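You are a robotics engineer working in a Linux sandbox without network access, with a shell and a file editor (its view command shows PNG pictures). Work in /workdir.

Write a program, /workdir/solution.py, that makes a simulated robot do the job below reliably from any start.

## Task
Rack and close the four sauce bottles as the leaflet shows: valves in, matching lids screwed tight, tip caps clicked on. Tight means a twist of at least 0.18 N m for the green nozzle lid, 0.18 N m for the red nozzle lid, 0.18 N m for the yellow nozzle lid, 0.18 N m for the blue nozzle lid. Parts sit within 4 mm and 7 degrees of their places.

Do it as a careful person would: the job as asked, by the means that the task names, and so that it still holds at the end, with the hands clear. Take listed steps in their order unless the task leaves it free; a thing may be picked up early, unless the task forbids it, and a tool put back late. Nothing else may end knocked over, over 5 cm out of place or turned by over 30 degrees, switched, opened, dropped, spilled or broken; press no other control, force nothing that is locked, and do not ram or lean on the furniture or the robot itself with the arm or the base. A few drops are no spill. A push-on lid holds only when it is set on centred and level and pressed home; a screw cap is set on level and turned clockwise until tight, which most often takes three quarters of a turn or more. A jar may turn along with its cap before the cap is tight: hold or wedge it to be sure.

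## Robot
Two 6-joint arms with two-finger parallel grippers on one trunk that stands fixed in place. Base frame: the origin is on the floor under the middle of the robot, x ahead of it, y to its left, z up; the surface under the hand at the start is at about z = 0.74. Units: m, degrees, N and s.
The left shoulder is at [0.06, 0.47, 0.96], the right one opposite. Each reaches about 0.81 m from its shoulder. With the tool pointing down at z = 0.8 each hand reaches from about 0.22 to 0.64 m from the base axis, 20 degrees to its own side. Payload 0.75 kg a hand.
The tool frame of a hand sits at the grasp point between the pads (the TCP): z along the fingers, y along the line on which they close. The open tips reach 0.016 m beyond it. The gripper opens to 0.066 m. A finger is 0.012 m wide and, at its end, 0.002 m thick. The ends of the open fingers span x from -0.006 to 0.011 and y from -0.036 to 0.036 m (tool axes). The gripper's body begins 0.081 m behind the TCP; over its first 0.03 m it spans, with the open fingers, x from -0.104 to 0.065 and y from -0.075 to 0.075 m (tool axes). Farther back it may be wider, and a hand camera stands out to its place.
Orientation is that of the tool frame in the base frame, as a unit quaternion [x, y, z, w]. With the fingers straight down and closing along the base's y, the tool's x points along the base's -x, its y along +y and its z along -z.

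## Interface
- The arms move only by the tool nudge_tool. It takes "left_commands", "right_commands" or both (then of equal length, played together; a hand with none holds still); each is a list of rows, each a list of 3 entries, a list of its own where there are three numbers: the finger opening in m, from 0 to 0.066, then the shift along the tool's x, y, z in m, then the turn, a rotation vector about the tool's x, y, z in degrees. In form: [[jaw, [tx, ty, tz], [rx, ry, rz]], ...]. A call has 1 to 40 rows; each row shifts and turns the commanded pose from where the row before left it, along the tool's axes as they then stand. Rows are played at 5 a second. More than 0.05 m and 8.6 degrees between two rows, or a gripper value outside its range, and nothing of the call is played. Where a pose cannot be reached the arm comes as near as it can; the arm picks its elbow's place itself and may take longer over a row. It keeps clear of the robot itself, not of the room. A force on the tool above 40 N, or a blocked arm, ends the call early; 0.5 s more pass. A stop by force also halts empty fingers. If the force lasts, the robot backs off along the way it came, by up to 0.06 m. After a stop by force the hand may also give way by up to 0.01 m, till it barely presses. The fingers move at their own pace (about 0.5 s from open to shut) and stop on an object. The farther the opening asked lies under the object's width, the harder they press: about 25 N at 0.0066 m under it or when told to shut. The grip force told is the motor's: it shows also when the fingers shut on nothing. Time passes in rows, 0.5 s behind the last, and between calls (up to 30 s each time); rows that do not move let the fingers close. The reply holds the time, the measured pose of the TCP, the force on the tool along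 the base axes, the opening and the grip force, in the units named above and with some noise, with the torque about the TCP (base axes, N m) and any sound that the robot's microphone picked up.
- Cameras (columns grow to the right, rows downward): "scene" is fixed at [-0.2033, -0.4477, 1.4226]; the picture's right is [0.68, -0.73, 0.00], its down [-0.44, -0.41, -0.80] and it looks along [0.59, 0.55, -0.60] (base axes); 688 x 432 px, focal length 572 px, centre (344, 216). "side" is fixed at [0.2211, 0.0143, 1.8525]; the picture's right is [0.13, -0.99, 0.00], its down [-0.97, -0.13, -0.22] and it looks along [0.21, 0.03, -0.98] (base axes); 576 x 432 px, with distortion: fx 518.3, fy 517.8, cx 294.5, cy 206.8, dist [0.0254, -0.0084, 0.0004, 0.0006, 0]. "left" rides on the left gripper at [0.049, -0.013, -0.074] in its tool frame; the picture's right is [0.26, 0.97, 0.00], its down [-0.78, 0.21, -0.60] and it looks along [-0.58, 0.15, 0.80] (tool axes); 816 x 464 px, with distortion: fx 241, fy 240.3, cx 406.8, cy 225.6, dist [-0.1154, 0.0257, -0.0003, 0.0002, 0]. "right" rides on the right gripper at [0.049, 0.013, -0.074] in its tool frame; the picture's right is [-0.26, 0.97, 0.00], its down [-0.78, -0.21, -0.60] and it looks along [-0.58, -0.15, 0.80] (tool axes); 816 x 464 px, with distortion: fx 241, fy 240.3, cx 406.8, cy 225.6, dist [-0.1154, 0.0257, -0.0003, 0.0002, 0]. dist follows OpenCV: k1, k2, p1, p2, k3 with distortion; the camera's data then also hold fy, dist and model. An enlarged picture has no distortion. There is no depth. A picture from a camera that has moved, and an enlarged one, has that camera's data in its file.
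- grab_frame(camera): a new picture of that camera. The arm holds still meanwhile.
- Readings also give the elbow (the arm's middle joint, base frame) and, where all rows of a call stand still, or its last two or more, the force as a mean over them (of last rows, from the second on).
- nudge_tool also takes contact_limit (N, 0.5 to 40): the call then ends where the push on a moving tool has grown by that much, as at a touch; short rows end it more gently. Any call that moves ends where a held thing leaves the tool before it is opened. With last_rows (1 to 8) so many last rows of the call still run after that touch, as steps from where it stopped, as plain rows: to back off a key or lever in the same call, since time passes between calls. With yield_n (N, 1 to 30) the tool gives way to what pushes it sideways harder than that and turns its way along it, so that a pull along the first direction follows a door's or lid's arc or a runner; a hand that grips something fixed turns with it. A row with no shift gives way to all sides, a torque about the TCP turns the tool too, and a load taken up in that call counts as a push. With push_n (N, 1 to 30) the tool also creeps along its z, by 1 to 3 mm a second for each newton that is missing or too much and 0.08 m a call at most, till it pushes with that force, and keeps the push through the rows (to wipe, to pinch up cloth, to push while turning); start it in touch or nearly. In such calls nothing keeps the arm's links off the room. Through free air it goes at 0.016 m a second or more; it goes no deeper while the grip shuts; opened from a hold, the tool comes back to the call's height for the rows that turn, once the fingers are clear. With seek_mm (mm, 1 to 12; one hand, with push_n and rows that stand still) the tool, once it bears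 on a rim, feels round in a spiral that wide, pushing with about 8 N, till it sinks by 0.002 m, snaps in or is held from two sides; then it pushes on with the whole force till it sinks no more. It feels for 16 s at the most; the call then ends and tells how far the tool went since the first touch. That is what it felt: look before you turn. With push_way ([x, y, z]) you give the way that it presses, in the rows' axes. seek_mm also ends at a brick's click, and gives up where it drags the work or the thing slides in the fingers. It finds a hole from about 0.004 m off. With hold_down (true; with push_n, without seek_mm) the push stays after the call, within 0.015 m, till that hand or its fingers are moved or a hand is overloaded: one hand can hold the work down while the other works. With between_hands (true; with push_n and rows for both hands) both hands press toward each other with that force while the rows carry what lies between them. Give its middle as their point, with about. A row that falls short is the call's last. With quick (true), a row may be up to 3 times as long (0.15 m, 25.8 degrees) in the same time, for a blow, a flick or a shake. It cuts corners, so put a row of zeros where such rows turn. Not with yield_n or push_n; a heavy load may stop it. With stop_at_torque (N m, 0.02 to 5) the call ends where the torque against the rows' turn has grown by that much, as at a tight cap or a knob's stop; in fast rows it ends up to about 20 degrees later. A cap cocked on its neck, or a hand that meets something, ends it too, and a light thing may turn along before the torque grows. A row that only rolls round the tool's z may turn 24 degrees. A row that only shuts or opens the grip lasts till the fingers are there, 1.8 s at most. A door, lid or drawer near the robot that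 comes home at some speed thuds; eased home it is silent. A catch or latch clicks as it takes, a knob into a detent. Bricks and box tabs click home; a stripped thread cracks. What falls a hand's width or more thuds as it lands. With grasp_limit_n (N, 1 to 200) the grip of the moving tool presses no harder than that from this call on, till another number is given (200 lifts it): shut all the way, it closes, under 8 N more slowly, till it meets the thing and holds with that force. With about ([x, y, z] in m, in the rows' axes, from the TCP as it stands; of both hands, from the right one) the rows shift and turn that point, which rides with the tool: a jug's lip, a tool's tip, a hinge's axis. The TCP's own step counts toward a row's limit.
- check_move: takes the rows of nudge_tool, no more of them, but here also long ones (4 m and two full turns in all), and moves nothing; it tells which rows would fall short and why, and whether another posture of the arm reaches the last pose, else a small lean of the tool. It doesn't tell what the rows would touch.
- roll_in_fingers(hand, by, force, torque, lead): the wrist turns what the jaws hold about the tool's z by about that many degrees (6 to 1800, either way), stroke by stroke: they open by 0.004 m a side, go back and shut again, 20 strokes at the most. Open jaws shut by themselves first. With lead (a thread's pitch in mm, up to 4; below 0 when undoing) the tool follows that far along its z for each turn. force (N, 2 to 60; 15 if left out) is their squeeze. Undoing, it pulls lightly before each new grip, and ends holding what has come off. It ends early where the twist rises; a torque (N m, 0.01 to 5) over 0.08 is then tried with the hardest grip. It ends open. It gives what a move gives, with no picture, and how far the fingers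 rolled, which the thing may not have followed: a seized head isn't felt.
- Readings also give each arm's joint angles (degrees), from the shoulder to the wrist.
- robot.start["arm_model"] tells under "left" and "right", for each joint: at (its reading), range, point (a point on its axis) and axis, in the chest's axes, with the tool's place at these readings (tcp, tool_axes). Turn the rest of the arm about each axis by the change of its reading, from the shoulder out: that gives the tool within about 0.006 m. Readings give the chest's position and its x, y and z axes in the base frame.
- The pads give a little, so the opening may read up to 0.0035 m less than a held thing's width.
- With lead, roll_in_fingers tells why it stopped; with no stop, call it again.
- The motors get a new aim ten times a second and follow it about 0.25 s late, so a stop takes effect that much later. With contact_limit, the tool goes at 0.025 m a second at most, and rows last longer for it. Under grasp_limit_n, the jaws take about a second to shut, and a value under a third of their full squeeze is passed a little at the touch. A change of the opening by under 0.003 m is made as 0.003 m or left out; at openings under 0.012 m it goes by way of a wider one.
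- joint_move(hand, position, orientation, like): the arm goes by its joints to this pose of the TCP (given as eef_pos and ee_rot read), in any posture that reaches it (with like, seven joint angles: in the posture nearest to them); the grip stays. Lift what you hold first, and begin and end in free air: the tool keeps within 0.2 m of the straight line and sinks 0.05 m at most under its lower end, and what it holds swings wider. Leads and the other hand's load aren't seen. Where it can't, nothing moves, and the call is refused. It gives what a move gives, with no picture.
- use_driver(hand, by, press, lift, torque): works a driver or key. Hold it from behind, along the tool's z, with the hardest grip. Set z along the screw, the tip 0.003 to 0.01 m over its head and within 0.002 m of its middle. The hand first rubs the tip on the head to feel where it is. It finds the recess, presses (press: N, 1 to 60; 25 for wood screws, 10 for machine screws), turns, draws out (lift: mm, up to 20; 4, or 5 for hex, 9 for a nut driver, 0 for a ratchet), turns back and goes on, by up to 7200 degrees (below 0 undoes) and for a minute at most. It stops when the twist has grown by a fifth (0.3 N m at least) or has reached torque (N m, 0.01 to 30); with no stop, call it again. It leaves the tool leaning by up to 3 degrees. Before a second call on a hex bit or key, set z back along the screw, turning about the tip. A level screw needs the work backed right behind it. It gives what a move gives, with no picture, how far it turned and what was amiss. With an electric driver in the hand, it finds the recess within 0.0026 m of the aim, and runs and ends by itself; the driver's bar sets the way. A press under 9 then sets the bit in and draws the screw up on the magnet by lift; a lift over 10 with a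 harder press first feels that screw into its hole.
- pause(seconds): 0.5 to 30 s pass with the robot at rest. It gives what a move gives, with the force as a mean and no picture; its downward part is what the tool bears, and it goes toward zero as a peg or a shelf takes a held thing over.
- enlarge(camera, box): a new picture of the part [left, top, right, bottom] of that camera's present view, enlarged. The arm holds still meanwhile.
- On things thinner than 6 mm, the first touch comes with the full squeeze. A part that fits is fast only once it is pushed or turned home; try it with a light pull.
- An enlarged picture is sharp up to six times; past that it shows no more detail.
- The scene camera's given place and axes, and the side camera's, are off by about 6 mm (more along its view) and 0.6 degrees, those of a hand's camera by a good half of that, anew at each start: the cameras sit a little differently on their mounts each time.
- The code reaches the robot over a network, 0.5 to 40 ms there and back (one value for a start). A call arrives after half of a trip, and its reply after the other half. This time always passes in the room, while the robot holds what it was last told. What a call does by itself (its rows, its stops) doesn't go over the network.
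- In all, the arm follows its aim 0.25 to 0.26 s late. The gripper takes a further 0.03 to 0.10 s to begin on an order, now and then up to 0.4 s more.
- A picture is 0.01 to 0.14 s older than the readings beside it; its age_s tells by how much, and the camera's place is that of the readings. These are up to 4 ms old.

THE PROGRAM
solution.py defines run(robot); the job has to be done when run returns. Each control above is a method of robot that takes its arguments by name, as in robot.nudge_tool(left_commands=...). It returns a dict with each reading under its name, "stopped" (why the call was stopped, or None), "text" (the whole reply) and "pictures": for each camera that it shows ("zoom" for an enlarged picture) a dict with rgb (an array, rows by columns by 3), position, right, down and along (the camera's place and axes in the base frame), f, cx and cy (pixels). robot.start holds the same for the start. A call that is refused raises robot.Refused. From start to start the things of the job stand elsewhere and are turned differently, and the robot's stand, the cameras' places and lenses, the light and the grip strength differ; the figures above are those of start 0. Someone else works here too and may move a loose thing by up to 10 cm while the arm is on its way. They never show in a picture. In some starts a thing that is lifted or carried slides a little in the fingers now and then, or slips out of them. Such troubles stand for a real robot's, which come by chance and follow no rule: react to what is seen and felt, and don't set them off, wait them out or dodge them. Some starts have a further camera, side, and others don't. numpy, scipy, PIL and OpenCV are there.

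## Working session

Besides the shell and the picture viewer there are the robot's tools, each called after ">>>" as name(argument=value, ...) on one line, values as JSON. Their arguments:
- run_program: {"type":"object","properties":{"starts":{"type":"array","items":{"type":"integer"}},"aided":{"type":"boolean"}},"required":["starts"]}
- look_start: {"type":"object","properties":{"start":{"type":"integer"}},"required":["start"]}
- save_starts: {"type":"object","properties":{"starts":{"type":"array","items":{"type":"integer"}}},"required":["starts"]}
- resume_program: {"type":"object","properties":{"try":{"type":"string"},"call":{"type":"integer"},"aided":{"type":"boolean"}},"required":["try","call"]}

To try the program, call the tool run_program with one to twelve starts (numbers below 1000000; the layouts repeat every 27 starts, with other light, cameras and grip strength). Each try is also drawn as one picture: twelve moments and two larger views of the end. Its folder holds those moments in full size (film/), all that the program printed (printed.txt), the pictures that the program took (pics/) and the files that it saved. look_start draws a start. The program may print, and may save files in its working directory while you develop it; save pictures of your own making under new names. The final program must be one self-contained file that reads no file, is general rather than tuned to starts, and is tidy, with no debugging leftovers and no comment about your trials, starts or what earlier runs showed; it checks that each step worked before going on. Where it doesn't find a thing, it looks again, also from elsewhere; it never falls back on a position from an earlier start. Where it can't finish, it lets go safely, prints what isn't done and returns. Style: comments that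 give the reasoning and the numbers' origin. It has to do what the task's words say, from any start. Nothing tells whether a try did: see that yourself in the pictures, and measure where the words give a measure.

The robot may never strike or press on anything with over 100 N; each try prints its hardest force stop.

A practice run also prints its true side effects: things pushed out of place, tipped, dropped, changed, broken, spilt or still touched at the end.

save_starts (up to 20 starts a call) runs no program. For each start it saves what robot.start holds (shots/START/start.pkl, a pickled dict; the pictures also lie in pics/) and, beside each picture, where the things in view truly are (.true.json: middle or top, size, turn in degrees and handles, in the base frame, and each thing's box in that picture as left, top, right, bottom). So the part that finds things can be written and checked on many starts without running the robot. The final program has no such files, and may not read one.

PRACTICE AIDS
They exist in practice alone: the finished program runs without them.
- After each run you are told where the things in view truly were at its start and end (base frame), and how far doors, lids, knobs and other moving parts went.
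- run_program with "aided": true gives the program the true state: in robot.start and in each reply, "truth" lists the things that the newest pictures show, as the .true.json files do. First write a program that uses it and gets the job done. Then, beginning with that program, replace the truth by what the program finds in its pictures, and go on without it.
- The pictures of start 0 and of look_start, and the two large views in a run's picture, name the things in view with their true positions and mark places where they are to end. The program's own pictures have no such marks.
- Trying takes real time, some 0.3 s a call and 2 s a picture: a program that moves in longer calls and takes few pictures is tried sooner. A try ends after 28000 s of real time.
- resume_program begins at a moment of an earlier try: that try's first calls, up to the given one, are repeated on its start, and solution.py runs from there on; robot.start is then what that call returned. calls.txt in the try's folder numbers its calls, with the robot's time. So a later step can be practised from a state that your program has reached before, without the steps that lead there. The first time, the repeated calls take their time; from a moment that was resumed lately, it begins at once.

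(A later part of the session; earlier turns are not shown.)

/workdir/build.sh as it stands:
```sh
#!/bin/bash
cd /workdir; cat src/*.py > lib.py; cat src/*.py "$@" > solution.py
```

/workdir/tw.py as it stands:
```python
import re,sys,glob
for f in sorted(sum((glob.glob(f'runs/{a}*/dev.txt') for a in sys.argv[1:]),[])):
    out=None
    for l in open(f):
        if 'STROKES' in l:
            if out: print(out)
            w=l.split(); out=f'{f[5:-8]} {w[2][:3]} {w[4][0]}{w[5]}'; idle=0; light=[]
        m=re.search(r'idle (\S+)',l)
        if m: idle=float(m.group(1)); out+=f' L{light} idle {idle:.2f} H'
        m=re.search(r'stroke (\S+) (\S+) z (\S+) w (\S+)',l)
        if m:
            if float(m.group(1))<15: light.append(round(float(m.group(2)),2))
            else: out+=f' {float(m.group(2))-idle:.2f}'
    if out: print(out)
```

```bash
cd /workdir && sed -n 311,610p src/i_job.py; cat exp/hooks.py exp/devwrap.py
```

```text
            self.make_room(lambda but: self.plate_grips(but)[0], [self.plate.place, self.rack.place, *ends])
        room, grips = self.plate_grips()
        if room < LEAST:
            raise Trouble("the hands have no room at the plate")
        for arm in self.arms:
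            arm.jaw = jaw_for(TAB)
            self.travel(arm, raised(self.plate.frame @ grips[arm], 0.03))
            self.glance(arm)
        seen = {arm: self.look_at_end(arm, self.plate.frame, 6 * MM, 0.6) for arm in self.arms}
        play({arm: arm.aims(spaced([arm.tool, raised(seen[arm] @ grips[arm], 0.018), seen[arm] @ grips[arm]], 0.012))
              for arm in self.arms})
        for arm in self.arms:
            arm.settle(seen[arm] @ grips[arm], PAD, 1 * MM)
        for arm in self.arms:
            arm.jaw = 0.0
        play({arm: [] for arm in self.arms}, still=2)
        for arm in self.arms:
            arm.held, arm.in_hand, arm.source, arm.load = self.plate, inv(arm.tool) @ seen[arm], self.plate.frame, 0.6

    def hang_plate(self, before, seat):
        """See both holes and both pins, and lower the one onto the other; tells whether both went on."""
        self.carry_plate(before)
        holes, pins = {}, {}
        for arm in self.arms:
            if not holds(arm):
                raise Trouble(f"the plate is not in the {arm.hand} hand")
            arm.in_hand = inv(arm.tool) @ self.look_at_end(arm, arm.tool @ arm.in_hand, 4 * MM, 2)
            post = self.rack.placed()[1 + self.arms.index(arm)][1]
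            fit = self.look(arm, self.rack, 4 * MM, spread_of(self.rack, 4 * MM, 3 * MM, 0.4),
                            carry(post, POST.corners * [3, 2, 1.1]))
            if fit.share < SEEN:
                raise Trouble("the rack's posts are not seen where they were")
            holes[arm] = carry(arm.in_hand, (0, arm.side * POSTS[0], 0))
            pins[arm] = carry(fit.frame @ inv(self.rack.frame) @ seat, (0, arm.side * POSTS[0], 0))

        def bring(height):
            aims = {}
            for arm in self.arms:
                goal = holding(arm, seat)
                goal[:3, 3] += pins[arm] + UP * height - carry(goal, holes[arm])
                aims[arm] = arm.aims(spaced([arm.tool, goal], 0.01))
            play(aims)
            return max(carry(arm.tool, holes[arm])[2] - pins[arm][2] for arm in self.arms)

        # The pins stand 18.5 mm over the posts.
        for height in (0.026, 0.022, 0.022):
            bring(height)
        if bring(0.011) < 0.015 and bring(-0.003) < 0.003:
            return True
        bring(0.026)
        return False

    def mount_plate(self):
        if self.plate in self.lost():
            raise Trouble("the plate is not to be seen")
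        self.clear_behind()
        self.take_plate()
        origin, (lifted, before, _, seat) = self.plate.frame, self.plate_way()
        try:
            self.carry_plate(lifted)
            if not any(self.hang_plate(before, seat) for _ in range(4)):
                raise Trouble("the plate does not go onto the pins")
        except Trouble:
            for arm in self.arms:
                arm.anchor()
                arm.held = arm.held if holds(arm) else None
            if any(arm.held for arm in self.arms):
                self.bodies()
                self.carry_plate(raised(self.plate.frame, max(0, lifted[2, 3] - self.plate.place[2])), lifted, origin)
            self.release_plate()
            self.lose(self.plate)
            raise
        self.release_plate()
        for arm in self.arms:
            off = plate_end(arm, self.look_at_end(arm, seat, 4 * MM, 1)) - plate_end(arm, seat)
            if np.linalg.norm(off.mean(0)) > 7 * MM:
                self.lose(self.plate)
                raise Trouble("the plate does not lie on its posts")
        self.join_plate()

    def join_plate(self):
        """On its posts the plate is one body with the rack, and is placed by whichever of the two is in sight."""
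        seat = self.plate_seat()
        self.plate.frame, self.plate.on = seat, self.rack
        self.plate.bodies = BODIES["plate"] + [(shape, inv(seat) @ at) for shape, at in self.rack.placed()]
        self.things = [thing for thing in self.things if thing not in (self.rack, self.plate)] + [self.plate]

    # The round parts.

    def centre_stack(self, place):
        """A bottle has some play in the rack, and all that is on it goes along."""
        for thing in self.stack(place):
            thing.frame = level(*place[:2], thing.place[2])

    def find_seat(self, arm, carrier, seat, entry):
        """Where this arm sees the seat: straight under the mouth, since that is what the part must meet."""
        mouth, (x, y) = seat + UP * entry, (0.025, 0.025) if carrier.round else (0.06, 0.1)
        near = carry(carrier.frame, mouth + list(itertools.product((-x, x), (-y, y), (-0.05, 0))))
        for reach in (4 * MM, 8 * MM):
            fit = self.look(arm, carrier, reach, spread_of(carrier, reach, 3 * MM, 0.6), near)
            # A far end of the plate alone, with few edge points, would tell too little about the hole.
            if fit.share > SEEN and (carrier.round or fit.count > 160):
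                if carrier.round:
                    self.centre_stack(carry(fit.frame, mouth))
                return carry(fit.frame, mouth) - UP * entry
        if carrier.round and not fit.hidden:
            raise Trouble(f"the {carrier.name} is not seen where it was")
        # What is out of sight is taken to stand where it was last seen.
        return carry(carrier.frame, seat)

    def insert(self, arm, carrier, seat, yaw):
        """Offer the held part to its seat until it goes in, and lower it there; gives the seat's place."""
        part = arm.held
        how = HANDLING[part.kind]
        self.travel(arm, holding(arm, level(*carry(carrier.frame, seat) + UP * how.clear, yaw)))
        for offer in OFFERS:
            self.look_held(arm)
            place = self.find_seat(arm, carrier, seat, how.entry)
            mouth = level(*place + offer + UP * how.entry, yaw)
            ready = holding(arm, raised(mouth, 3.5 * MM))
            arm.move(ready, step=0.01)
            arm.settle(ready, arm.in_hand[:3, 3], 0.6 * MM)
            # An aim 6.5 mm past a rim presses on it with no more than about 7 N.
            play({arm: arm.aims(spaced([arm.tool, holding(arm, raised(mouth, -6.5 * MM))], 0.005))})
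            if foot(arm)[2] < mouth[2, 3] - 3.2 * MM:
                self.lower(arm, level(*foot(arm)[:2], place[2] + (part.kind == "cap") * 2 * MM, yaw))
                self.look_held(arm)
                if np.linalg.norm(foot(arm) - place) < 5 * MM and lean(arm.tool @ arm.in_hand) < 7:
                    return place
            arm.move(raised(arm.tool, place[2] + how.clear - foot(arm)[2]), step=0.015)
        raise Trouble(f"the {part.name} does not go onto the {carrier.name}")

    def set_on(self, part, move, carrier, seat):
        arm, goal = move.arm, self.fetch(part, move)
        arm.heard = ""
        place = self.insert(arm, carrier, seat, yaw_of(goal))
        self.unload(arm)
        part.on = carrier
        part.fast = part.kind == "cap" and self.click(arm)
        self.withdraw(arm)
        self.locate(arm, part, 4 * MM)
        off = part.place - place
        if not part.fast and (np.hypot(*off[:2]) > 4 * MM or abs(off[2]) > 4 * MM):
            part.on = None
            raise Trouble(f"the {part.name} is seen {off.round(4)} m off its seat")

    def bring(self, kind, colour, patient):
        """Bring a part to its seat, by way of the table where no single grip will do. While it
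        is patient, it leaves a part that is hemmed in until others have gone."""
        carrier, seat = self.carrier(kind, colour)
        place = carry(carrier.frame, seat)
        for _ in range(4):
            plans = [(part, *self.plan(part, place)) for part in self.loose()
                     if part.kind == kind and part.colour in (colour, "orange") and not part.angle]
            if not plans:
                raise Trouble(f"no {kind} for the {colour} slot is seen standing")
            part, room, move, direct = max(plans, key=lambda plan: min(plan[1], ENOUGH) + ENOUGH / 2 * plan[3]
                                           - 0.002 * np.linalg.norm(plan[0].place - place))
            if room < ENOUGH - 2 * MM and patient:
                return
            if room < LEAST:
                self.make_room(lambda but: self.plan(part, place, but)[0], [part.place, place])
                room, move, direct = self.plan(part, place)
                if room <= 0:
                    raise Trouble(f"no hand has room for the {part.name}")
            if direct:
                return self.set_on(part, move, carrier, seat)
            self.relocate(part, move)

    def click(self, arm):
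        """Press the cap in the fingers home, each time harder; tells whether it was heard to snap."""
        goal, push = raised(arm.tool, -1 * MM), 0
        for harder in (17, 24, 31):
            if "snap" not in arm.heard:
                play({arm: ramp(arm, goal, push, harder)}, still=2)
                push = harder
        play({arm: ramp(arm, arm.tool, push, 0)})
        return "snap" in arm.heard

    def press_cap(self, cap):
        takes = self.takes(cap)
        move = best_move(takes, takes)
        self.grasp(cap, move)
        move.arm.heard = ""
        cap.fast = self.click(move.arm)
        self.withdraw(move.arm)
        self.locate(move.arm, cap, 4 * MM)

    def swing(self, arm, grip, first, last, press=0.0, readings=1):
        """Turn the hand about a lid from one heading to another; gives the mean twist at so many headings on the way."""
        aims, twists = ramp(arm, grip(first), 2, press) if press else [], []
        for a, b in itertools.pairwise(np.linspace(first, last, readings + 1)):
            headings = np.linspace(a, b, int(abs(a - b) / (4.5 if readings > 1 else 6.5)) + 2)[1:]
            play({arm: aims + arm.aims([grip(heading) for heading in headings], -press * UP)}, still=0)
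            aims = []
            twists.append(arm.moment[2])
        return np.mean(twists)

    def stroke(self, arm, lid, grip, span, press, readings=1):
        """Take the lid by its cone with the fingertips on its top, press, turn, and let go; gives the twist."""
        self.follow(arm, lid)
        play({arm: arm.aims([raised(grip(span[0]), 2 * MM), grip(span[0])], -2 * UP)})
        arm.grip(0.0, still=2)
        if abs(arm.width - width_of(lid)) > 5 * MM:
            raise Trouble(f"the fingers shut to {arm.width} m on the {lid.name}'s cone")
        felt = self.swing(arm, grip, *span, press, readings)
        play({arm: ramp(arm, arm.tool, press, 1)}, still=0)
        arm.jaw = jaw_for(width_of(lid))
        play({arm: arm.aims([arm.tool])})
        return felt

    def screw(self, lid):
        """Run a lid down its thread in long light strokes, then turn it in short hard ones until it resists."""
        arm, tilt, long, short = self.strokes(lid)
        tight, heading = TABLE + BASE.height + TIGHT_AT, short.mean()

        def grip(heading):
            return grip_pose(lid.place + UP * cone_height(tilt), heading, tilt)

        def above(heading):
            return raised(grip(heading), 5 * MM)

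        self.park(self.other(arm))
        arm.jaw = jaw_for(width_of(lid))
        self.travel(arm, raised(grip(heading), 0.04))
        self.follow(arm, lid)
        arm.move(above(heading), step=0.015)
        # From where it is set on, a lid takes about 560 degrees.
        for _ in range(int(np.ceil(min(560, (lid.place[2] - tight) / PITCH * 360) / np.ptp(long)))):
            self.swing(arm, above, heading, long[0])
            self.stroke(arm, lid, grip, long, LIGHT_PRESS)
            heading = long[1]
        self.swing(arm, above, heading, short[0])
        idle, twists = self.swing(arm, above, *short, readings=3), []
        while len(twists) < 2 or np.mean(twists[-2:]) < TWIST:
            if len(twists) == 10:
                raise Trouble(f"the {lid.name} does not get tight")
            self.swing(arm, above, *short[::-1])
            twists.append(self.stroke(arm, lid, grip, short, HARD_PRESS + np.clip(len(twists) - 2, 0, 3), 3) - idle)
        self.rise(arm, 0.02)
        self.follow(arm, lid)
        if lid.place[2] > tight + 3 * MM:
            raise Trouble(f"the {lid.name} sticks {lid.place[2] - tight:.4f} m above its seat")
        lid.fast = True

    def follow(self, arm, lid):
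        self.locate(arm, lid, 4 * MM)
        self.centre_stack(lid.place)

    # The whole.

    def assemble(self, kind, colour, patient):
        """Do one step of the leaflet, after setting right whatever has got lost or has toppled."""
        self.seek(kind)
        for part in self.loose():
            if part.angle:
                try:
                    self.stand_up(part)
                except NoWay:
                    # One that cannot be got at now need not hold up the others.
                    if (part.kind, part.colour) == (kind, colour) or any(arm.held for arm in self.arms):
                        raise
        if kind == "plate":
            return self.plate.on or self.mount_plate()
        if self.seated(kind, colour) is None:
            self.bring(kind, colour, patient)
        part = self.seated(kind, colour)
        if part is not None and not self.is_done(kind, colour):
            self.screw(part) if kind == "lid" else self.press_cap(part)

    def work(self):
        self.survey()
        for (below, kind), patient, colour in itertools.product(itertools.pairwise((None, *KINDS)), (True, False, False), ORDER):
            for _ in range(3):
                if self.is_done(kind, colour) or below and not self.is_done(below, colour):
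                    break
                try:
                    self.assemble(kind, colour, patient)
                    for arm in self.arms:
                        arm.dislike[:] = 0
                    break
                except Trouble as trouble:
                    print(trouble)
                    self.recover()
        for arm in self.arms:
            self.park(arm)


def run(robot):
    job = Job(robot)
    try:
        job.work()
    except Trouble as trouble:
        print(trouble)
        job.recover()
    missing = ["plate"] * (job.plate.on is None) + [
        f"{colour} {kind}" for kind in KINDS[1:] for colour in COLOURS if not job.is_done(kind, colour)]
    print("Not done: " + ", ".join(missing) if missing else "All four bottles are racked and closed.")


# ---- dev hooks: logging and checkpoints from outside
def _mm(v): return np.round(np.asarray(v)*1000,1).tolist()
def _wrap(cls,name,before=None,after=None):
    f=getattr(cls,name)
    def g(self,*a,**k):
        if before: before(self,*a,**k)
        r=f(self,*a,**k)
        if after: after(self,r,*a,**k)
        return r
    setattr(cls,name,g)
_print=print
def print(*a,**k):
    if k: return _print(*a,**k)
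    log('!!',*a); t=' '.join(str(x)[:110] for x in a)
    if t not in _SAID and len(_SAID)<7 or t[:3] in('All','Not'): _SAID.add(t); _print(f'[{NOW[0]}]',t)
_SAID=set()
_fit_thing=fit_thing; _LAST=[None]; SHOTS=True
def fit_thing(view,thing,blockers,*a,**k):
    r=_fit_thing(view,thing,blockers,*a,**k); _LAST[0]=(view,blockers,r); return r
def _look_after(self,fit,arm,thing,reach,spread,points=None,view=None,frame=None):
    log('  look',arm.hand[0],thing.name,'held' if arm.held is thing else '',round(fit.share,2),fit.count,(untwist(inv(thing.frame if frame is None else frame)@fit.frame)*np.repeat([1000,57.3],3)).round(1))
    if SHOTS: shot(_LAST[0][0],thing,fit,_LAST[0][1])
_wrap(Bench,'look',None,_look_after)
def _gone_before(self,view,part): _LAST[0]=None
def _gone_after(self,r,view,part):
    if _LAST[0] is not None or r: log('  gone?',part.name,r,_LAST[0] and (round(_LAST[0][2].share,2),_LAST[0][2].count))
_wrap(Bench,'gone',_gone_before,_gone_after)
_wrap(Bench,'detect',None,lambda s,r,chart,kind: r and log('detect',[(p.name,_mm(p.place[:2])) for p in r]))
_wrap(Bench,'candidates',None,lambda s,r,chart,votes,like,count: log('  cand',like.name,[(round(a,2),round(b,2)) for a,b,c in r]))
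_wrap(Job,'seek',lambda s,kind: s.lost() and log('SEEK',kind,[(p.name,s.sought[p]) for p in s.lost()]))
_wrap(Job,'fetch',lambda s,p,m: log('FETCH',p.name,_mm(p.place),'angle',p.angle,m.arm.hand,'tilt',round(tilt_of(m.take)),round(tilt_of(m.put)),'h',round(np.degrees(yaw_of(m.take))),round(np.degrees(yaw_of(m.put))),'room',_mm(m.room),'to',_mm(carry(m.put,PAD))))
_wrap(Job,'grasp',None,lambda s,r,p,m: log('  grasped w',_mm(m.arm.width),'sq',m.arm.squeeze,'pad-part',_mm(carry(m.arm.tool,PAD)-p.place)))
_wrap(Job,'lower',lambda s,arm,g,**k: log('  lower from',_mm(foot(arm)-g[:3,3])),lambda s,r,arm,g,**k: log('  lowered',_mm(foot(arm)-g[:3,3]),arm.force))
_wrap(Job,'insert',None,lambda s,r,arm,*a: log('  inserted',_mm(foot(arm)-r),'lean',round(lean(arm.tool@arm.in_hand),1)))
_wrap(Job,'locate',None,lambda s,r,arm,p,*a: log('  stands',p.name,_mm(p.place)))
_wrap(Job,'click',None,lambda s,r,arm: log('  click',r,arm.force))
_wrap(Job,'strokes',None,lambda s,r,lid: log('STROKES',lid.name,r[0].hand,*r[1:]))
_wrap(Job,'stroke',None,lambda s,r,arm,lid,grip,span,press,*n: log('  stroke',press,r,'z',_mm(lid.place[2]),'w',_mm(arm.width)))
_wrap(Job,'swing',None,lambda s,r,arm,grip,first,last,press=0,readings=1: readings>1 and not press and log('  idle',r))
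_wrap(Job,'examine',lambda s,p,place,rests,*a: log('EXAMINE',p.name,_mm(place),rests),lambda s,r,p,place,rests,*a: log('  examined',r,p.angle,_mm(p.place),round(np.degrees(yaw_of(p.frame)))))
_wrap(Job,'stand_up',lambda s,p: log('STAND UP',p.name,p.angle))
_wrap(Job,'relocate',lambda s,p,m: log('RELOCATE',p.name))
_match=match
def match(view,guess,blockers,reach,*a):
    r=_match(view,guess,blockers,reach,*a)
    if reach<0.005:
        log('   match',guess.angle,round(np.degrees(yaw_of(guess.frame))),_mm(guess.place),round(r,2),_LAST[0][2].count)
        if r>_BEST.get(NOW[0],-1): _BEST[NOW[0]]=r; shot(view,guess,_LAST[0][2],blockers)
    return r
_BEST={}
_wrap(Job,'hang_plate',None,lambda s,r,*a: log('hang',r))
_wrap(Job,'plate_grips',None,lambda s,r,but=(): but or log('  plate room',_mm(r[0])))
_wrap(Job,'recover',lambda s: log('RECOVER'))
def _assemble_before(s,kind,colour,patient):
    if CHECKPOINTS and s.robot.n-s.__dict__.get('ck',-99)>20: s.ck=s.robot.n; s.sightings=[]; checkpoint(s,kind+colour)
    log('=====',kind,colour,'cpu',round(_tm.process_time()),'real',round(_tm.time()-s.robot.t0))
CHECKPOINTS=True
_wrap(Job,'assemble',_assemble_before)
_settle=Arm.settle
def _settle2(self,goal,point=(0,0,0),*a,**k):
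    n=NOW[0]; _settle(self,goal,point,*a,**k); log('  settle',NOW[0]-n,_mm(carry(self.tool,point)-carry(goal,point)))
Arm.settle=_settle2
_survey=Bench.survey
Bench.survey=lambda s: None if s.leaflet else _survey(s)
_run=run
def run(robot):
    global JOB
    job=resume(robot) if robot.start['clock']>1 else None
    if job is None: R=Logged(robot); job=Job(R); job.robot=R
    JOB=job; Job.__new__=lambda c,*a: job if a else object.__new__(c); Job.__init__=lambda *a: None
    try: _run(job.robot)
    except Exception: _print(_tb.format_exc()[-900:]); log(_tb.format_exc())
    log('END cpu',round(_tm.process_time()),'real',round(_tm.time()-job.robot.t0))


# ======================= DEV ONLY =======================
import pickle as _pk, time as _tm, os as _os, traceback as _tb, sys as _sys, types as _ty, io as _io
class Logged:
    def __init__(s, robot, n0=0):
        s._r=robot; s.start=robot.start; s.Refused=robot.Refused; s.n=n0; s.t0=_tm.time(); s.truth=robot.start.get('truth')
        s.f=open('calls.pkl','wb'); s._dump('start',{},robot.start)
    def _dump(s,name,k,r):
        q=r if isinstance(r,str) else {**{a:b for a,b in r.items() if a!='pictures'},'pictures':{c:{a:b for a,b in v.items() if a!='rgb'} for c,v in r.get('pictures',{}).items()}}
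        _pk.dump((s.n,name,k,q,_tm.time()-s.t0),s.f); s.f.flush()
    def __getattr__(s,name):
        if name.startswith('_'): raise AttributeError(name)
        def call(**k):
            s.n+=1
            try: r=getattr(s._r,name)(**k)
            except s._r.Refused as e: s._dump(name,k,str(e)); raise
            s._dump(name,k,r); NOW[0]=s.n
            if r.get('truth'): s.truth=r['truth']
            return r
        return call
_LOG=[None]; NOW=[0]
def log(*a):
    if _LOG[0] is None: _LOG[0]=open('dev.txt','w')
    print(f'[{NOW[0]}]',*[np.round(x,4).tolist() if isinstance(x,(np.ndarray,float)) else x for x in a],file=_LOG[0],flush=True)
_NAMED={}
def _named():
    G=globals(); N={k:v for k,v in G.items() if (k!="Job" or isinstance(v,type)) and isinstance(v,type) and v.__module__==__name__ or type(v).__name__ in('Round','Slab','Block','Wires')}
    N.update({('BODIES',k):v for k,v in BODIES.items()}); N.update({('FINGERS',k):v[1] for k,v in enumerate(FINGERS)}); return N
def _mk(c): return c.__new__(c)
class _P(_pk.Pickler):
    def __init__(s,f,robot): super().__init__(f); s.ids={id(v):k for k,v in _named().items()}; s.ids[id(robot)]='robot'; s.ids[id(_mk)]='_mk'
    def persistent_id(s,o): return s.ids.get(id(o))
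    def reducer_override(s,o):
        if isinstance(o,View):
            d={k:v for k,v in o.__dict__.items() if k not in('smooth','hsv','rgb','cache')}; d['rgb']=o.rgb.astype(np.uint8); return _mk,(View,),d
        return NotImplemented
class _U(_pk.Unpickler):
    def __init__(s,f,robot): super().__init__(f); s.N=_named(); s.N['robot']=robot; s.N['_mk']=_mk
    def persistent_load(s,k): return s.N[k]
def _setstate(s,d): s.__dict__.update(d); s.rgb=s.rgb.astype(np.float32); s.smooth=cv2.GaussianBlur(s.rgb,(0,0),0.8)
def save_job(job,tag):
    with open(f'job_{tag}_{job.robot.n}.pkl','wb') as f: _P(f,job.robot).dump(job)
    log('checkpoint',tag)
def load_job(path,robot=None):
    View.__setstate__=_setstate
    try: return _U(open(path,'rb'),robot).load()
    finally: del View.__setstate__
def shot(view,thing,fit,blockers):
    img=cv2.convertScaleAbs(view.rgb[:,:,::-1],alpha=1.25); P,T=visible_edges(view,fit.frame,thing.bodies,blockers,7)
    if len(P):
        for u,v in view.project(carry(fit.frame,P)): cv2.circle(img,(int(u*16),int(v*16)),16,(255,0,255) if thing.colour=='yellow' or thing.kind=='valve' else (0,255,255),-1,cv2.LINE_AA,4)
    cv2.putText(img,f'{NOW[0]} {thing.name} {fit.share:.2f}',(8,26),0,0.9,(255,255,0),2)
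    _os.makedirs('fit',exist_ok=True); cv2.imwrite(f'fit/{NOW[0]:04d}_{thing.kind}.jpg',img)
def resume(robot):
    """the job of the newest checkpoint whose arms stand as they do now"""
    import glob
    for f in sorted(glob.glob('/workdir/runs/*/job_*.pkl'),reverse=True):
        try: key=_pk.load(open(f.replace('.pkl','.key'),'rb'))
        except Exception: continue
        if abs(key[0]-robot.start['clock'])<0.25 and np.abs(np.array(key[1])-np.r_[robot.start['left_eef_pos'],robot.start['right_eef_pos']]).max()<0.002:
            R=Logged(robot,int(f.split('_')[-1][:-4])); NOW[0]=R.n; job=load_job(f,R); log('resumed',f)
            for a in job.arms: a.read(robot.start)
            return job
    return None
def checkpoint(job,tag):
    r=job.robot.pause(seconds=0.5)
    for a in job.arms: a.read(r)
    save_job(job,tag); _pk.dump((r['clock'],np.r_[r['left_eef_pos'],r['right_eef_pos']]),open(f'job_{tag}_{job.robot.n}.key','wb'))
def state(arm,tag=''):
    log(tag,arm.hand,'tool',(arm.tool[:3,3]*1000).round(1),'F',arm.force,'M',arm.moment,'w',round(arm.width*1000,1),'sq',arm.squeeze,'lead',np.degrees(arm.aim-arm.joints).round(2))
def begin(robot):
    job=resume(robot) if robot.start['clock']>1 else None
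    global JOB; JOB=job
    if job: return job
    JOB=job=Job(Logged(robot))
    for arm in job.arms: arm.anchor()
    play({arm:arm.aims(spaced([arm.tool,pose(UP*max(0,1.05-arm.tool[2,3]))@arm.tool,job.home(arm)],0.04,7.5)) for arm in job.arms})
    job.find_rack()
    for arm in job.arms: job.look_around(arm)
    job.survey(); job.views=[]; job.sightings=[]; checkpoint(job,'survey')
    return job
```

```bash
cd /workdir && ./build.sh exp/devwrap.py exp/hooks.py exp/undo.py && ls runs/036_start37 | head -60 && tail -3 runs/036_start37/calls.txt && ls runs/036_start37/job_*key | tail -3
```

```text
calls.pkl
calls.txt
dev.txt
film
film.png
fit
job_bottleblue_217.key
job_bottleblue_217.pkl
job_bottlegreen_194.key
job_bottlegreen_194.pkl
job_bottlered_131.key
job_bottlered_131.pkl
job_bottleyellow_170.key
job_bottleyellow_170.pkl
job_capblue_826.key
job_capblue_826.pkl
job_capgreen_796.key
job_capgreen_796.pkl
job_capred_739.key
job_capred_739.pkl
job_capyellow_769.key
job_capyellow_769.pkl
job_lidblue_657.key
job_lidblue_657.pkl
job_lidgreen_543.key
job_lidgreen_543.pkl
job_lidred_363.key
job_lidred_363.pkl
job_lidyellow_454.key
job_lidyellow_454.pkl
job_platered_54.key
job_platered_54.pkl
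job_valveblue_325.key
job_valveblue_325.pkl
job_valvegreen_301.key
job_valvegreen_301.pkl
job_valvered_257.key
job_valvered_257.pkl
job_valveyellow_278.key
job_valveyellow_278.pkl
pics
printed.txt
solution.py
854 1430.2 s nudge_tool
855 1430.2 s enlarge
856 1433.1 s nudge_tool
runs/036_start37/job_valvegreen_301.key
runs/036_start37/job_valvered_257.key
runs/036_start37/job_valveyellow_278.key
```

>>> resume_program(try="036_start37", call=739)

```text
start 37: the program ran to its end; ended at 1662 s after 328 calls; force stops 0; side effects: none; picture: runs/037_start37/film.png
truly, at the start (base frame, m): black bottle plate middle [0.424, -0.116, 0.745], turned -89.0 degrees; mint sauce bottle middle [0.522, 0.159, 0.807], turned -85.0 degrees; drip valve middle [0.595, 0.223, 0.751], turned 96.0 degrees; red wine jus bottle middle [0.415, 0.121, 0.807], turned -129.0 degrees; drip valve middle [0.426, 0.264, 0.751], turned 15.0 degrees; mustard bottle middle [0.596, 0.11, 0.807], turned -93.0 degrees; drip valve middle [0.344, -0.106, 0.751], turned 158.0 degrees; aioli bottle middle [0.34, 0.253, 0.807], turned -80.0 degrees; drip valve middle [0.578, -0.344, 0.751], turned -94.0 degrees; green nozzle lid middle [0.362, -0.345, 0.767], turned -30.0 degrees; green tip cap middle [0.351, -0.476, 0.75], turned -114.0 degrees; red nozzle lid middle [0.698, -0.392, 0.767], turned -56.0 degrees; red tip cap middle [0.341, 0.071, 0.75], turned -32.0 degrees; yellow nozzle lid middle [0.486, -0.384, 0.767], turned 103.0 degrees; yellow tip cap middle [0.413, -0.456, 0.75], turned 21.0 degrees; blue nozzle lid middle [0.674, -0.302, 0.767], turned -81.0 degrees
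truly, at the end (base frame, m): black bottle plate middle [0.564, -0.116, 0.797], turned -90.0 degrees; mint sauce bottle middle [0.562, -0.006, 0.817], turned 137.0 degrees; red wine jus bottle middle [0.343, -0.104, 0.807], turned -149.0 degrees; drip valve middle [0.564, -0.224, 0.886], turned -98.0 degrees; mustard bottle middle [0.374, -0.018, 0.807], turned -165.0 degrees; drip valve middle [0.343, -0.104, 0.876], turned -159.0 degrees; aioli bottle middle [0.563, -0.224, 0.817], turned 109.0 degrees; drip valve middle [0.375, -0.018, 0.876], turned 156.0 degrees; green nozzle lid middle [0.562, -0.006, 0.897], turned 144.0 degrees; green tip cap middle [0.351, -0.476, 0.75], turned -114.0 degrees; red nozzle lid middle [0.343, -0.104, 0.888], turned 95.0 degrees; red tip cap middle [0.341, 0.071, 0.75], turned -32.0 degrees; yellow nozzle lid middle [0.374, -0.018, 0.888], turned 152.0 degrees; yellow tip cap middle [0.413, -0.456, 0.75], turned 21.0 degrees; blue nozzle lid middle [0.563, -0.224, 0.897], turned 2.0 degrees; blue tip cap middle [0.367, -0.407, 0.75], turned 129.0 degrees
[1044] the right arm finds no free way to [0.596 0.137 0.915]
[1045] the right arm finds no free way to [ 0.555 -0.01   0.936]
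[1059] the right arm finds no free way to [0.601 0.142 0.918]
[1060] the right arm finds no free way to [ 0.56  -0.228  0.939]
[1067] Not done: green bottle, red bottle, yellow bottle, blue bottle, green valve, red valve, yellow valve, blue val
```

```bash
cd /workdir && grep -E "MEASURE|RAMP|holder|undo w|gap|!!" runs/037_start37/dev.txt | cut -c1-900
```

```text
[739] MEASURE red right 30.0 [0.3408, -0.0985, 0.74] 0.0129
[755] holder w 0.054
[755] gap 0.0131 60
[765] undo w 0.05
[802] RAMP red 1 [(0.13, -0.0), (0.13, 0.0), (0.07, 0.0), (0.17, 0.1), (0.17, 0.2), (0.14, 0.3), (0.15, 0.4), (0.16, 0.4), (0.23, 0.5), (0.18, 0.8), (0.21, 0.9), (0.28, 1.2), (0.19, 1.3), (0.23, 1.6), (0.2, 1.7), (0.21, 1.9), (0.2, 2.1), (0.19, 2.4), (0.21, 2.4), (0.19, 2.7), (0.17, 2.9), (0.17, 2.9), (0.14, 3.4), (0.21, 3.8), (0.13, 3.9), (0.21, 4.2), (0.17, 4.4), (0.16, 4.9), (0.15, 5.1), (0.14, 5.3), (0.11, 5.5), (0.04, 5.9), (0.02, 6.4), (0.09, 6.6), (0.05, 6.8), (0.05, 6.8), (0.08, 7.3)]
[838] RAMP red retighten -1 [(0.01, 0.2), (-0.03, 0.2), (0.02, 0.2), (0.03, 0.2), (0.08, -0.1), (0.05, -0.2), (0.07, -0.2), (0.06, -0.4), (0.06, -0.4), (0.01, -0.7), (0.0, -0.7), (0.05, -1.0), (0.06, -1.2), (0.07, -1.3), (0.11, -1.5), (0.14, -1.8), (0.12, -1.8), (0.07, -2.1), (0.11, -2.2), (0.14, -2.4), (0.1, -2.7), (0.1, -2.7), (0.16, -2.7), (0.14, -2.7), (0.22, -3.1), (0.21, -3.2), (0.16, -3.6), (0.13, -3.7), (0.18, -4.0), (0.18, -4.2), (0.22, -4.3), (0.18, -4.4), (0.18, -4.4), (0.23, -4.5), (0.27, -4.7), (0.31, -4.9)]
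[876] RAMP red again 1 [(0.04, 0.0), (0.11, 0.0), (0.13, -0.0), (0.09, 0.2), (0.2, 0.3), (0.06, 0.6), (0.19, 0.6), (0.08, 0.7), (0.15, 0.8), (0.17, 0.9), (0.13, 1.7), (0.08, 1.6), (0.19, 1.8), (0.14, 1.9), (0.15, 2.1), (0.14, 2.3), (0.08, 2.9), (0.08, 2.9), (0.13, 3.1), (0.07, 3.1), (0.1, 3.7), (0.16, 3.7), (0.08, 4.3), (0.13, 4.3), (0.07, 4.9), (0.07, 4.9), (0.06, 5.1), (0.06, 5.7), (0.07, 5.7), (0.04, 5.9), (0.04, 6.0), (0.07, 6.2), (0.1, 6.5), (0.01, 7.0), (0.02, 7.0), (0.05, 7.1), (0.04, 7.1)]
[881] MEASURE yellow right 20.0 [0.3708, -0.0185, 0.74] 0.015
[903] holder w 0.0536
[903] gap 0.0115 50
[913] undo w 0.05
[950] RAMP yellow 1 [(0.03, -0.0), (0.08, -0.0), (0.19, 0.0), (0.14, 0.2), (0.12, 0.3), (0.14, 0.3), (0.17, 0.3), (0.12, 0.5), (0.14, 0.5), (0.22, 0.6), (0.16, 0.8), (0.2, 1.0), (0.24, 1.0), (0.18, 1.3), (0.21, 1.3), (0.2, 1.9), (0.19, 2.0), (0.2, 2.3), (0.18, 2.3), (0.21, 2.4), (0.16, 3.2), (0.12, 3.3), (0.16, 3.4), (0.12, 3.8), (0.15, 3.9), (0.1, 4.1), (0.11, 4.1), (0.17, 5.0), (0.07, 5.1), (0.08, 5.3), (0.09, 5.5), (0.03, 5.8), (0.08, 6.0), (0.08, 6.0), (0.04, 6.4), (0.04, 7.0), (0.04, 7.0)]
[995] RAMP yellow retighten -1 [(-0.02, 0.1), (0.04, 0.1), (0.02, 0.2), (0.04, -0.2), (0.04, -0.2), (0.05, -0.3), (0.05, -0.3), (0.03, -0.3), (0.06, -0.6), (0.08, -0.7), (0.02, -1.1), (0.06, -1.2), (0.06, -1.2), (0.06, -1.2), (0.09, -1.6), (0.14, -1.7), (0.15, -2.1), (0.1, -2.1), (0.12, -2.1), (0.15, -2.4), (0.11, -2.8), (0.15, -2.8), (0.16, -2.9), (0.12, -3.0), (0.11, -3.1), (0.11, -3.3), (0.15, -3.4), (0.16, -3.7), (0.19, -3.9), (0.18, -4.1), (0.2, -4.2), (0.15, -4.3), (0.17, -4.6), (0.16, -4.7), (0.23, -4.7), (0.22, -5.1), (0.14, -5.2), (0.22, -5.4), (0.24, -5.4), (0.21, -5.6), (0.25, -5.9), (0.19, -6.0), (0.21, -6.1), (0.26, -6.2), (0.32, -6.5)]
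[1033] RAMP yellow again 1 [(0.04, 0.1), (0.06, 0.1), (0.08, 0.2), (0.08, 0.2), (0.06, 0.4), (0.08, 0.4), (0.16, 0.5), (0.14, 0.5), (0.21, 0.5), (0.21, 0.7), (0.18, 1.0), (0.23, 1.0), (0.19, 1.2), (0.11, 1.4), (0.17, 1.5), (0.18, 1.6), (0.15, 1.9), (0.21, 2.0), (0.16, 2.3), (0.12, 3.2), (0.09, 3.3), (0.13, 3.3), (0.15, 3.7), (0.1, 3.7), (0.13, 4.0), (0.07, 4.2), (0.09, 4.6), (0.06, 5.1), (0.06, 5.5), (0.02, 5.5), (0.01, 5.9), (0.06, 5.9), (0.04, 5.9), (0.09, 6.3), (-0.0, 6.8), (0.01, 6.8), (0.06, 7.2)]
[1038] MEASURE green right 60.0 [0.6008, 0.1415, 0.74] 0.0119
[1044] !! the right arm finds no free way to [0.596 0.137 0.915]
[1045] !! the right arm finds no free way to [ 0.555 -0.01   0.936]
[1046] !! the right arm finds no free way to [ 0.555 -0.01   0.936]
[1052] MEASURE blue right 20.0 [0.6008, 0.1415, 0.74] 0.0119
[1059] !! the right arm finds no free way to [0.601 0.142 0.918]
[1060] !! the right arm finds no free way to [ 0.56  -0.228  0.939]
[1061] !! the right arm finds no free way to [ 0.56  -0.228  0.939]
[1067] !! Not done: green bottle, red bottle, yellow bottle, blue bottle, green valve, red valve, yellow valve, blue valve, green lid, blue lid, green cap, red cap, yellow cap, blue cap
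```

```bash
cd /workdir; python3 tw.py 036
```

```text
036_start32 red l5 L[0.07, 0.05, 0.03, 0.08, 0.17] idle 0.01 H 0.23 0.27
036_start32 yel l20 L[0.13, 0.15, 0.12, 0.15, 0.29] idle 0.00 H 0.30 0.31
036_start32 gre l5 L[0.06, 0.04, 0.03, 0.02, 0.24] idle -0.01 H 0.30 0.31
036_start32 blu r25 L[0.1, 0.08, 0.15, 0.12, 0.28] idle -0.00 H 0.21 0.26
036_start33 red l15 L[0.09, 0.14, 0.08, 0.07, 0.29] idle -0.00 H 0.29 0.28
036_start33 yel l30 L[0.2, 0.23, 0.19, 0.16, 0.38] idle 0.04 H 0.22 0.26
036_start33 gre l5 L[-0.04, 0.08, 0.09, 0.05, 0.35] idle 0.02 H 0.25 0.22
036_start33 blu r15 L[0.06, 0.09, 0.08, 0.08, 0.35] idle 0.03 H 0.31 0.37
036_start35 red l25 L[0.13, 0.04, 0.13, 0.1, 0.25] idle 0.01 H 0.25 0.30
036_start35 yel r15 L[0.11, 0.08, 0.1, 0.1, 0.2] idle 0.01 H 0.26 0.20
036_start35 gre l10 L[0.06, 0.08, 0.06, 0.11, 0.25] idle 0.02 H 0.27 0.31
036_start35 blu r5 L[0.06, 0.07, 0.05, 0.06, 0.17] idle -0.02 H 0.32 0.42
036_start37 red r35 L[0.17, 0.17, 0.22, 0.22, 0.29] idle 0.02 H 0.24 0.33
036_start37 yel r20 L[0.14, 0.1, 0.14, 0.1, 0.24] idle 0.02 H 0.30 0.27
036_start37 gre l45 L[0.21, 0.23, 0.22, 0.24, 0.24, 0.23, 0.24, 0.4] idle 0.09 H 0.25 0.31
036_start37 blu r10 L[0.06, 0.02, 0.09, 0.06, 0.27] idle 0.01 H 0.28 0.26
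036_start47 red l45 L[0.15, 0.1, 0.12, 0.13, 0.12, 0.19, 0.16, 0.16, 0.1, 0.11, 0.25] idle 0.06 H 0.21 0.33
036_start47 gre l40 L[0.19, 0.14, 0.04, 0.14, 0.21, 0.14, 0.23] idle 0.03 H 0.19 0.34
036_start47 blu r40 L[0.15, 0.14, 0.17, 0.16, 0.16, 0.31] idle 0.01 H 0.26 0.28
036_start47 yel r45 L[0.12, 0.16, 0.16, 0.11, 0.2, 0.08, 0.09, 0.14, 0.13, 0.16, 0.13, 0.04, 0.14, 0.16, 0.18, 0.16, 0.17, 0.19, 0.3] idle 0.10 H 0.27 0.28
036_start49 red l5 L[0.05, 0.04, 0.07, 0.04, 0.22] idle -0.01 H 0.33 0.38
036_start49 yel l20 L[0.09, 0.08, 0.09, 0.08, 0.29] idle -0.01 H 0.24 0.27
036_start49 gre l5 L[0.05, 0.05, 0.04, 0.06, 0.22] idle -0.03 H 0.35 0.32
036_start49 blu r20 L[0.11, 0.1, 0.07, 0.11, 0.25] idle 0.01 H 0.21 0.32
```

```bash
cd /workdir && cat src/b_shapes.py | sed -n 150,271p; sed -n 1,60p src/h_work.py | sed -n 18,60p
```

```text
        ray = eye - points
        rise = np.where(np.abs(ray[:, 2]) < 1e-9, 1e-9, ray[:, 2])
        hidden = np.zeros(len(points), bool)
        for z in np.array([0.02, 0.25, 0.5, 0.75, 0.98]) * self.height:
            t = (z - points[:, 2]) / rise
            hidden |= (t > 0) & (t < 1) & self.covers(points[:, :2] + t[:, None] * ray[:, :2], margin)
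        return hidden


class Block:
    """A convex body given by its corners, with the lines (two ends each) that show as edges; in mm."""

    def __init__(self, corners, lines=()):
        self.corners = np.array(corners, float) * MM
        self.planes = np.unique(ConvexHull(self.corners).equations.round(7), axis=0)
        self.lines = np.array(lines, float) * MM

    def distance(self, points):
        return (points @ self.planes[:, :3].T + self.planes[:, 3]).max(1)

    def edges(self, eye, step):
        return join([line_edges(a, b, step) for a, b in self.lines])

    def hides(self, eye, points, margin):
        depth = points @ self.planes[:, :3].T + self.planes[:, 3] - margin
        rate = (eye - points) @ self.planes[:, :3].T
        t = -depth / np.where(np.abs(rate) < 1e-12, 1e-12, rate)
        enter = np.where(rate < 0, t, 0).max(1)
        leave = np.where(rate >= 0, t, 1).min(1)
        return np.maximum(enter, 0) < np.minimum(leave, 1)


# The parts' sizes in mm, measured in enlarged pictures from several sides.
BOTTLE = Round([(27.5, 0), (27.5, 106.1), (21, 117.4), (21, 133.3), (20.1, 134)],
               [(27.5, 0), (27.5, 91.9), (27.5, 106.1), (21, 117.4), (21, 133.3), (18.5, 134)], bore=(17, 132.5))
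VALVE = Round([(16, 0), (16.5, 8.9), (20.6, 8.9), (20.6, 10.9), (7, 10.9), (7, 20.9), (6, 21.9)],
              [(16, 0), (20.6, 8.9), (20.6, 10.9), (7, 10.9), (7, 20.9), (6, 21.9)])
LID = Round([(25.3, 0), (25.3, 16.8), (24.6, 17.8), (13.45, 17.8), (11.1, 27.4), (4, 41.9), (4, 51), (2.6, 52.9)],
            [(25.3, 0), (25.3, 16.8), (24.6, 17.8), (13.45, 17.8), (4, 41.9), (2.6, 52.9)])
CAP = Round([(7.95, 0), (7.95, 10.1), (7.1, 18.3), (6.3, 19)], [(7.95, 0), (7.1, 18.3)])
POST = Round([(7.9, 0), (7.9, 42.5), (4.45, 42.5), (4.45, 57.2), (2.5, 61)], [(7.9, 0), (7.9, 42.5)])

# The rack's frame: on the table midway between the posts, y along them, x away from the robot.
SLOTS = np.array([108, 36, -36, -108]) * MM
POSTS = np.array([162, -162]) * MM
BASE = Slab([(-61.6, -177.5), (41.3, -177.5), (41.3, 177.5), (-61.6, 177.5)], 9,
            prints=[(-59.3, -40.7, y - 33, y + 33) for y in SLOTS / MM], walls=False)
PLATE = Slab([(-35.9, -144), (-14.9, -144), (-14.9, -178), (14.9, -178), (14.9, -144), (35.9, -144),
              (35.9, 144), (14.9, 144), (14.9, 178), (-14.9, 178), (-14.9, 144), (-35.9, 144)], 10,
             holes=[(0, y, 28.45) for y in SLOTS / MM] + [(0, y, 5.2) for y in POSTS / MM])

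# The leaflet: an A3 card that leans back by 30 degrees on a prop, from the middle of its foot.
CARD = [(0, 210, 0), (0, -210, 0), (148.5, -210, 257), (148.5, 210, 257)]
LEAFLET = Block(CARD + [(180, 210, 0), (180, -210, 0)], [(CARD[k - 1], CARD[k]) for k in range(4)])


def finger(side, sections):
    """A piece of a shut finger from its sections (z, least x, most x, least y, most y) in the tool's frame."""
    return side, Block([(x, side * y, z) for z, x0, x1, y0, y1 in sections for x in (x0, x1) for y in (y0, y1)])


# What the fingers hide from the hand's camera: a blade and a thick root each.
FINGERS = [finger(side, sections) for side in (1, -1) for sections in (
    [(16, -1.3, 8.7, 0, 2.3), (-40, -23, 19, 6, 25)], [(-36, -24, 21, 5, 29), (-50, -30, 27, 6, 31), (-80, -30, 27, 6, 31)])]

# The fingers' outline against the table, wide open: the tip's edge, the far inner and the near outer edge.
FINGER_LINES = [[(x, side * (33 + y), z) for x, y, z in ends] for side in (1, -1) for ends in (
    [(-0.94, 0, 16), (8.65, 0, 16)], [(-0.94, 0, 16), (-10.15, 2.57, -10)], [(8.65, 2.59, 16), (13.99, 13.92, -10)])]


class Wires:
    """Lines (two ends each, in mm) that hide nothing."""

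    def __init__(self, lines):
        self.lines = np.array(lines, float) * MM
        self.corners = self.lines.reshape(-1, 3)

    edges = Block.edges


BODIES = {kind: [(shape, pose())] for kind, shape in dict(
    bottle=BOTTLE, valve=VALVE, lid=LID, cap=CAP, plate=PLATE, leaflet=LEAFLET, fingers=Wires(FINGER_LINES)).items()}
BODIES["rack"] = [(BASE, pose())] + [(POST, pose((0, y, BASE.height))) for y in POSTS]


class Thing:
    """A rigid thing, the pose at which it is believed to be, the thing that
    it has been set on, and whether it has been screwed or clicked fast there."""

    def __init__(self, kind, frame, colour=None, angle=0):
        self.kind, self.colour = kind, colour
        self.on, self.fast = None, False
        self.shape = BODIES[kind][0][0]
        self.round = isinstance(self.shape, Round)
        self.lay(frame, angle)

    def lay(self, frame, angle=0):
        """A toppled part keeps a level frame on the table, in which it rests at that angle from upright."""
        self.frame, self.angle = frame, angle
        self.bodies = [(self.shape, self.shape.resting(angle))] if angle else BODIES[self.kind]

    @property
    def name(self):
        return self.kind if self.colour in (None, "orange") else f"{self.colour} {self.kind}"

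    @property
    def place(self):
        return self.frame[:3, 3]

    def at(self, frame, angle=0):
        """A stand-in for the thing at another pose."""
        return Thing(self.kind, frame, self.colour, angle)

    def placed(self):
        return [(shape, self.frame @ at) for shape, at in self.bodies]

    def corners(self):
        return np.vstack([carry(at, shape.corners) for shape, at in self.placed()])


def bodies_of(things, but=()):
    return [body for thing in things if thing not in but for body in thing.placed()]
    else it can come to rest, and from how far it safely drops back onto its foot. Its weight in N."""

    def __init__(self, height, waist, seat, entry, clear, rests, rights, weight=0.0):
        self.height, self.waist, self.seat, self.entry, self.clear = np.array([height, waist, seat, entry, clear]) * MM
        self.rests, self.rights, self.weight = rests, rights, weight


# A bottle is taken by its neck, a valve by its stem, a lid by its nozzle's cone. A bottle's seat is
# the base, under the plate; a lid's is where it rests on the thread before it is turned.
HANDLING = {"bottle": Handling(126, 55, -42.5, 52.5, 66, [90], 8, weight=2.0),
            "valve": Handling(19, 9.9, 125.3, 8.7, 21, [144, 180], 48),
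            "lid": Handling(26, 9, 127, 9.2, 31, [90, 122], 36),
            "cap": Handling(12, 10, 43.5, 9.4, 21, [90, 180], 16)}

# An arm, its tool's poses where it takes a part and where it puts it, the width held, and the least room.
Move = collections.namedtuple("Move", "arm take put width room")


def grip_pose(place, heading, tilt):
    axes = tool_axes(heading, tilt)
    return pose(place - axes @ PAD, axes)


GRIPS = np.array([grip_pose(np.zeros(3), heading, tilt) for tilt in TILTS for heading in HEADINGS])
# Grips across a part's axis from all the way round, with either side of the hand up.
GRIPS_ACROSS = np.array([grip_pose(np.zeros(3), heading, tilt) for heading in (0, 180) for tilt in range(-180, 180, 5)])
# A cap is as long as it is wide, so it can also be taken by its ends, as when it has rolled against the rack.
CAP_GRIPS = np.r_[GRIPS_ACROSS, twist([0, 0, 0, np.pi / 2, 0, 0]) @ GRIPS_ACROSS]


def jaw_for(width):
    """An opening that leaves 9 mm on either side."""
    return min(width + 0.018, OPEN)


def width_of(part):
    return part.shape.width(HANDLING[part.kind].height)


def headroom(part, pad):
    """How far above that height the pads wait: over the part, and over a lid that may stand beside it."""
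    return max(part.corners()[:, 2].max() + 0.014, TABLE + LID.height + 0.012) - pad
```

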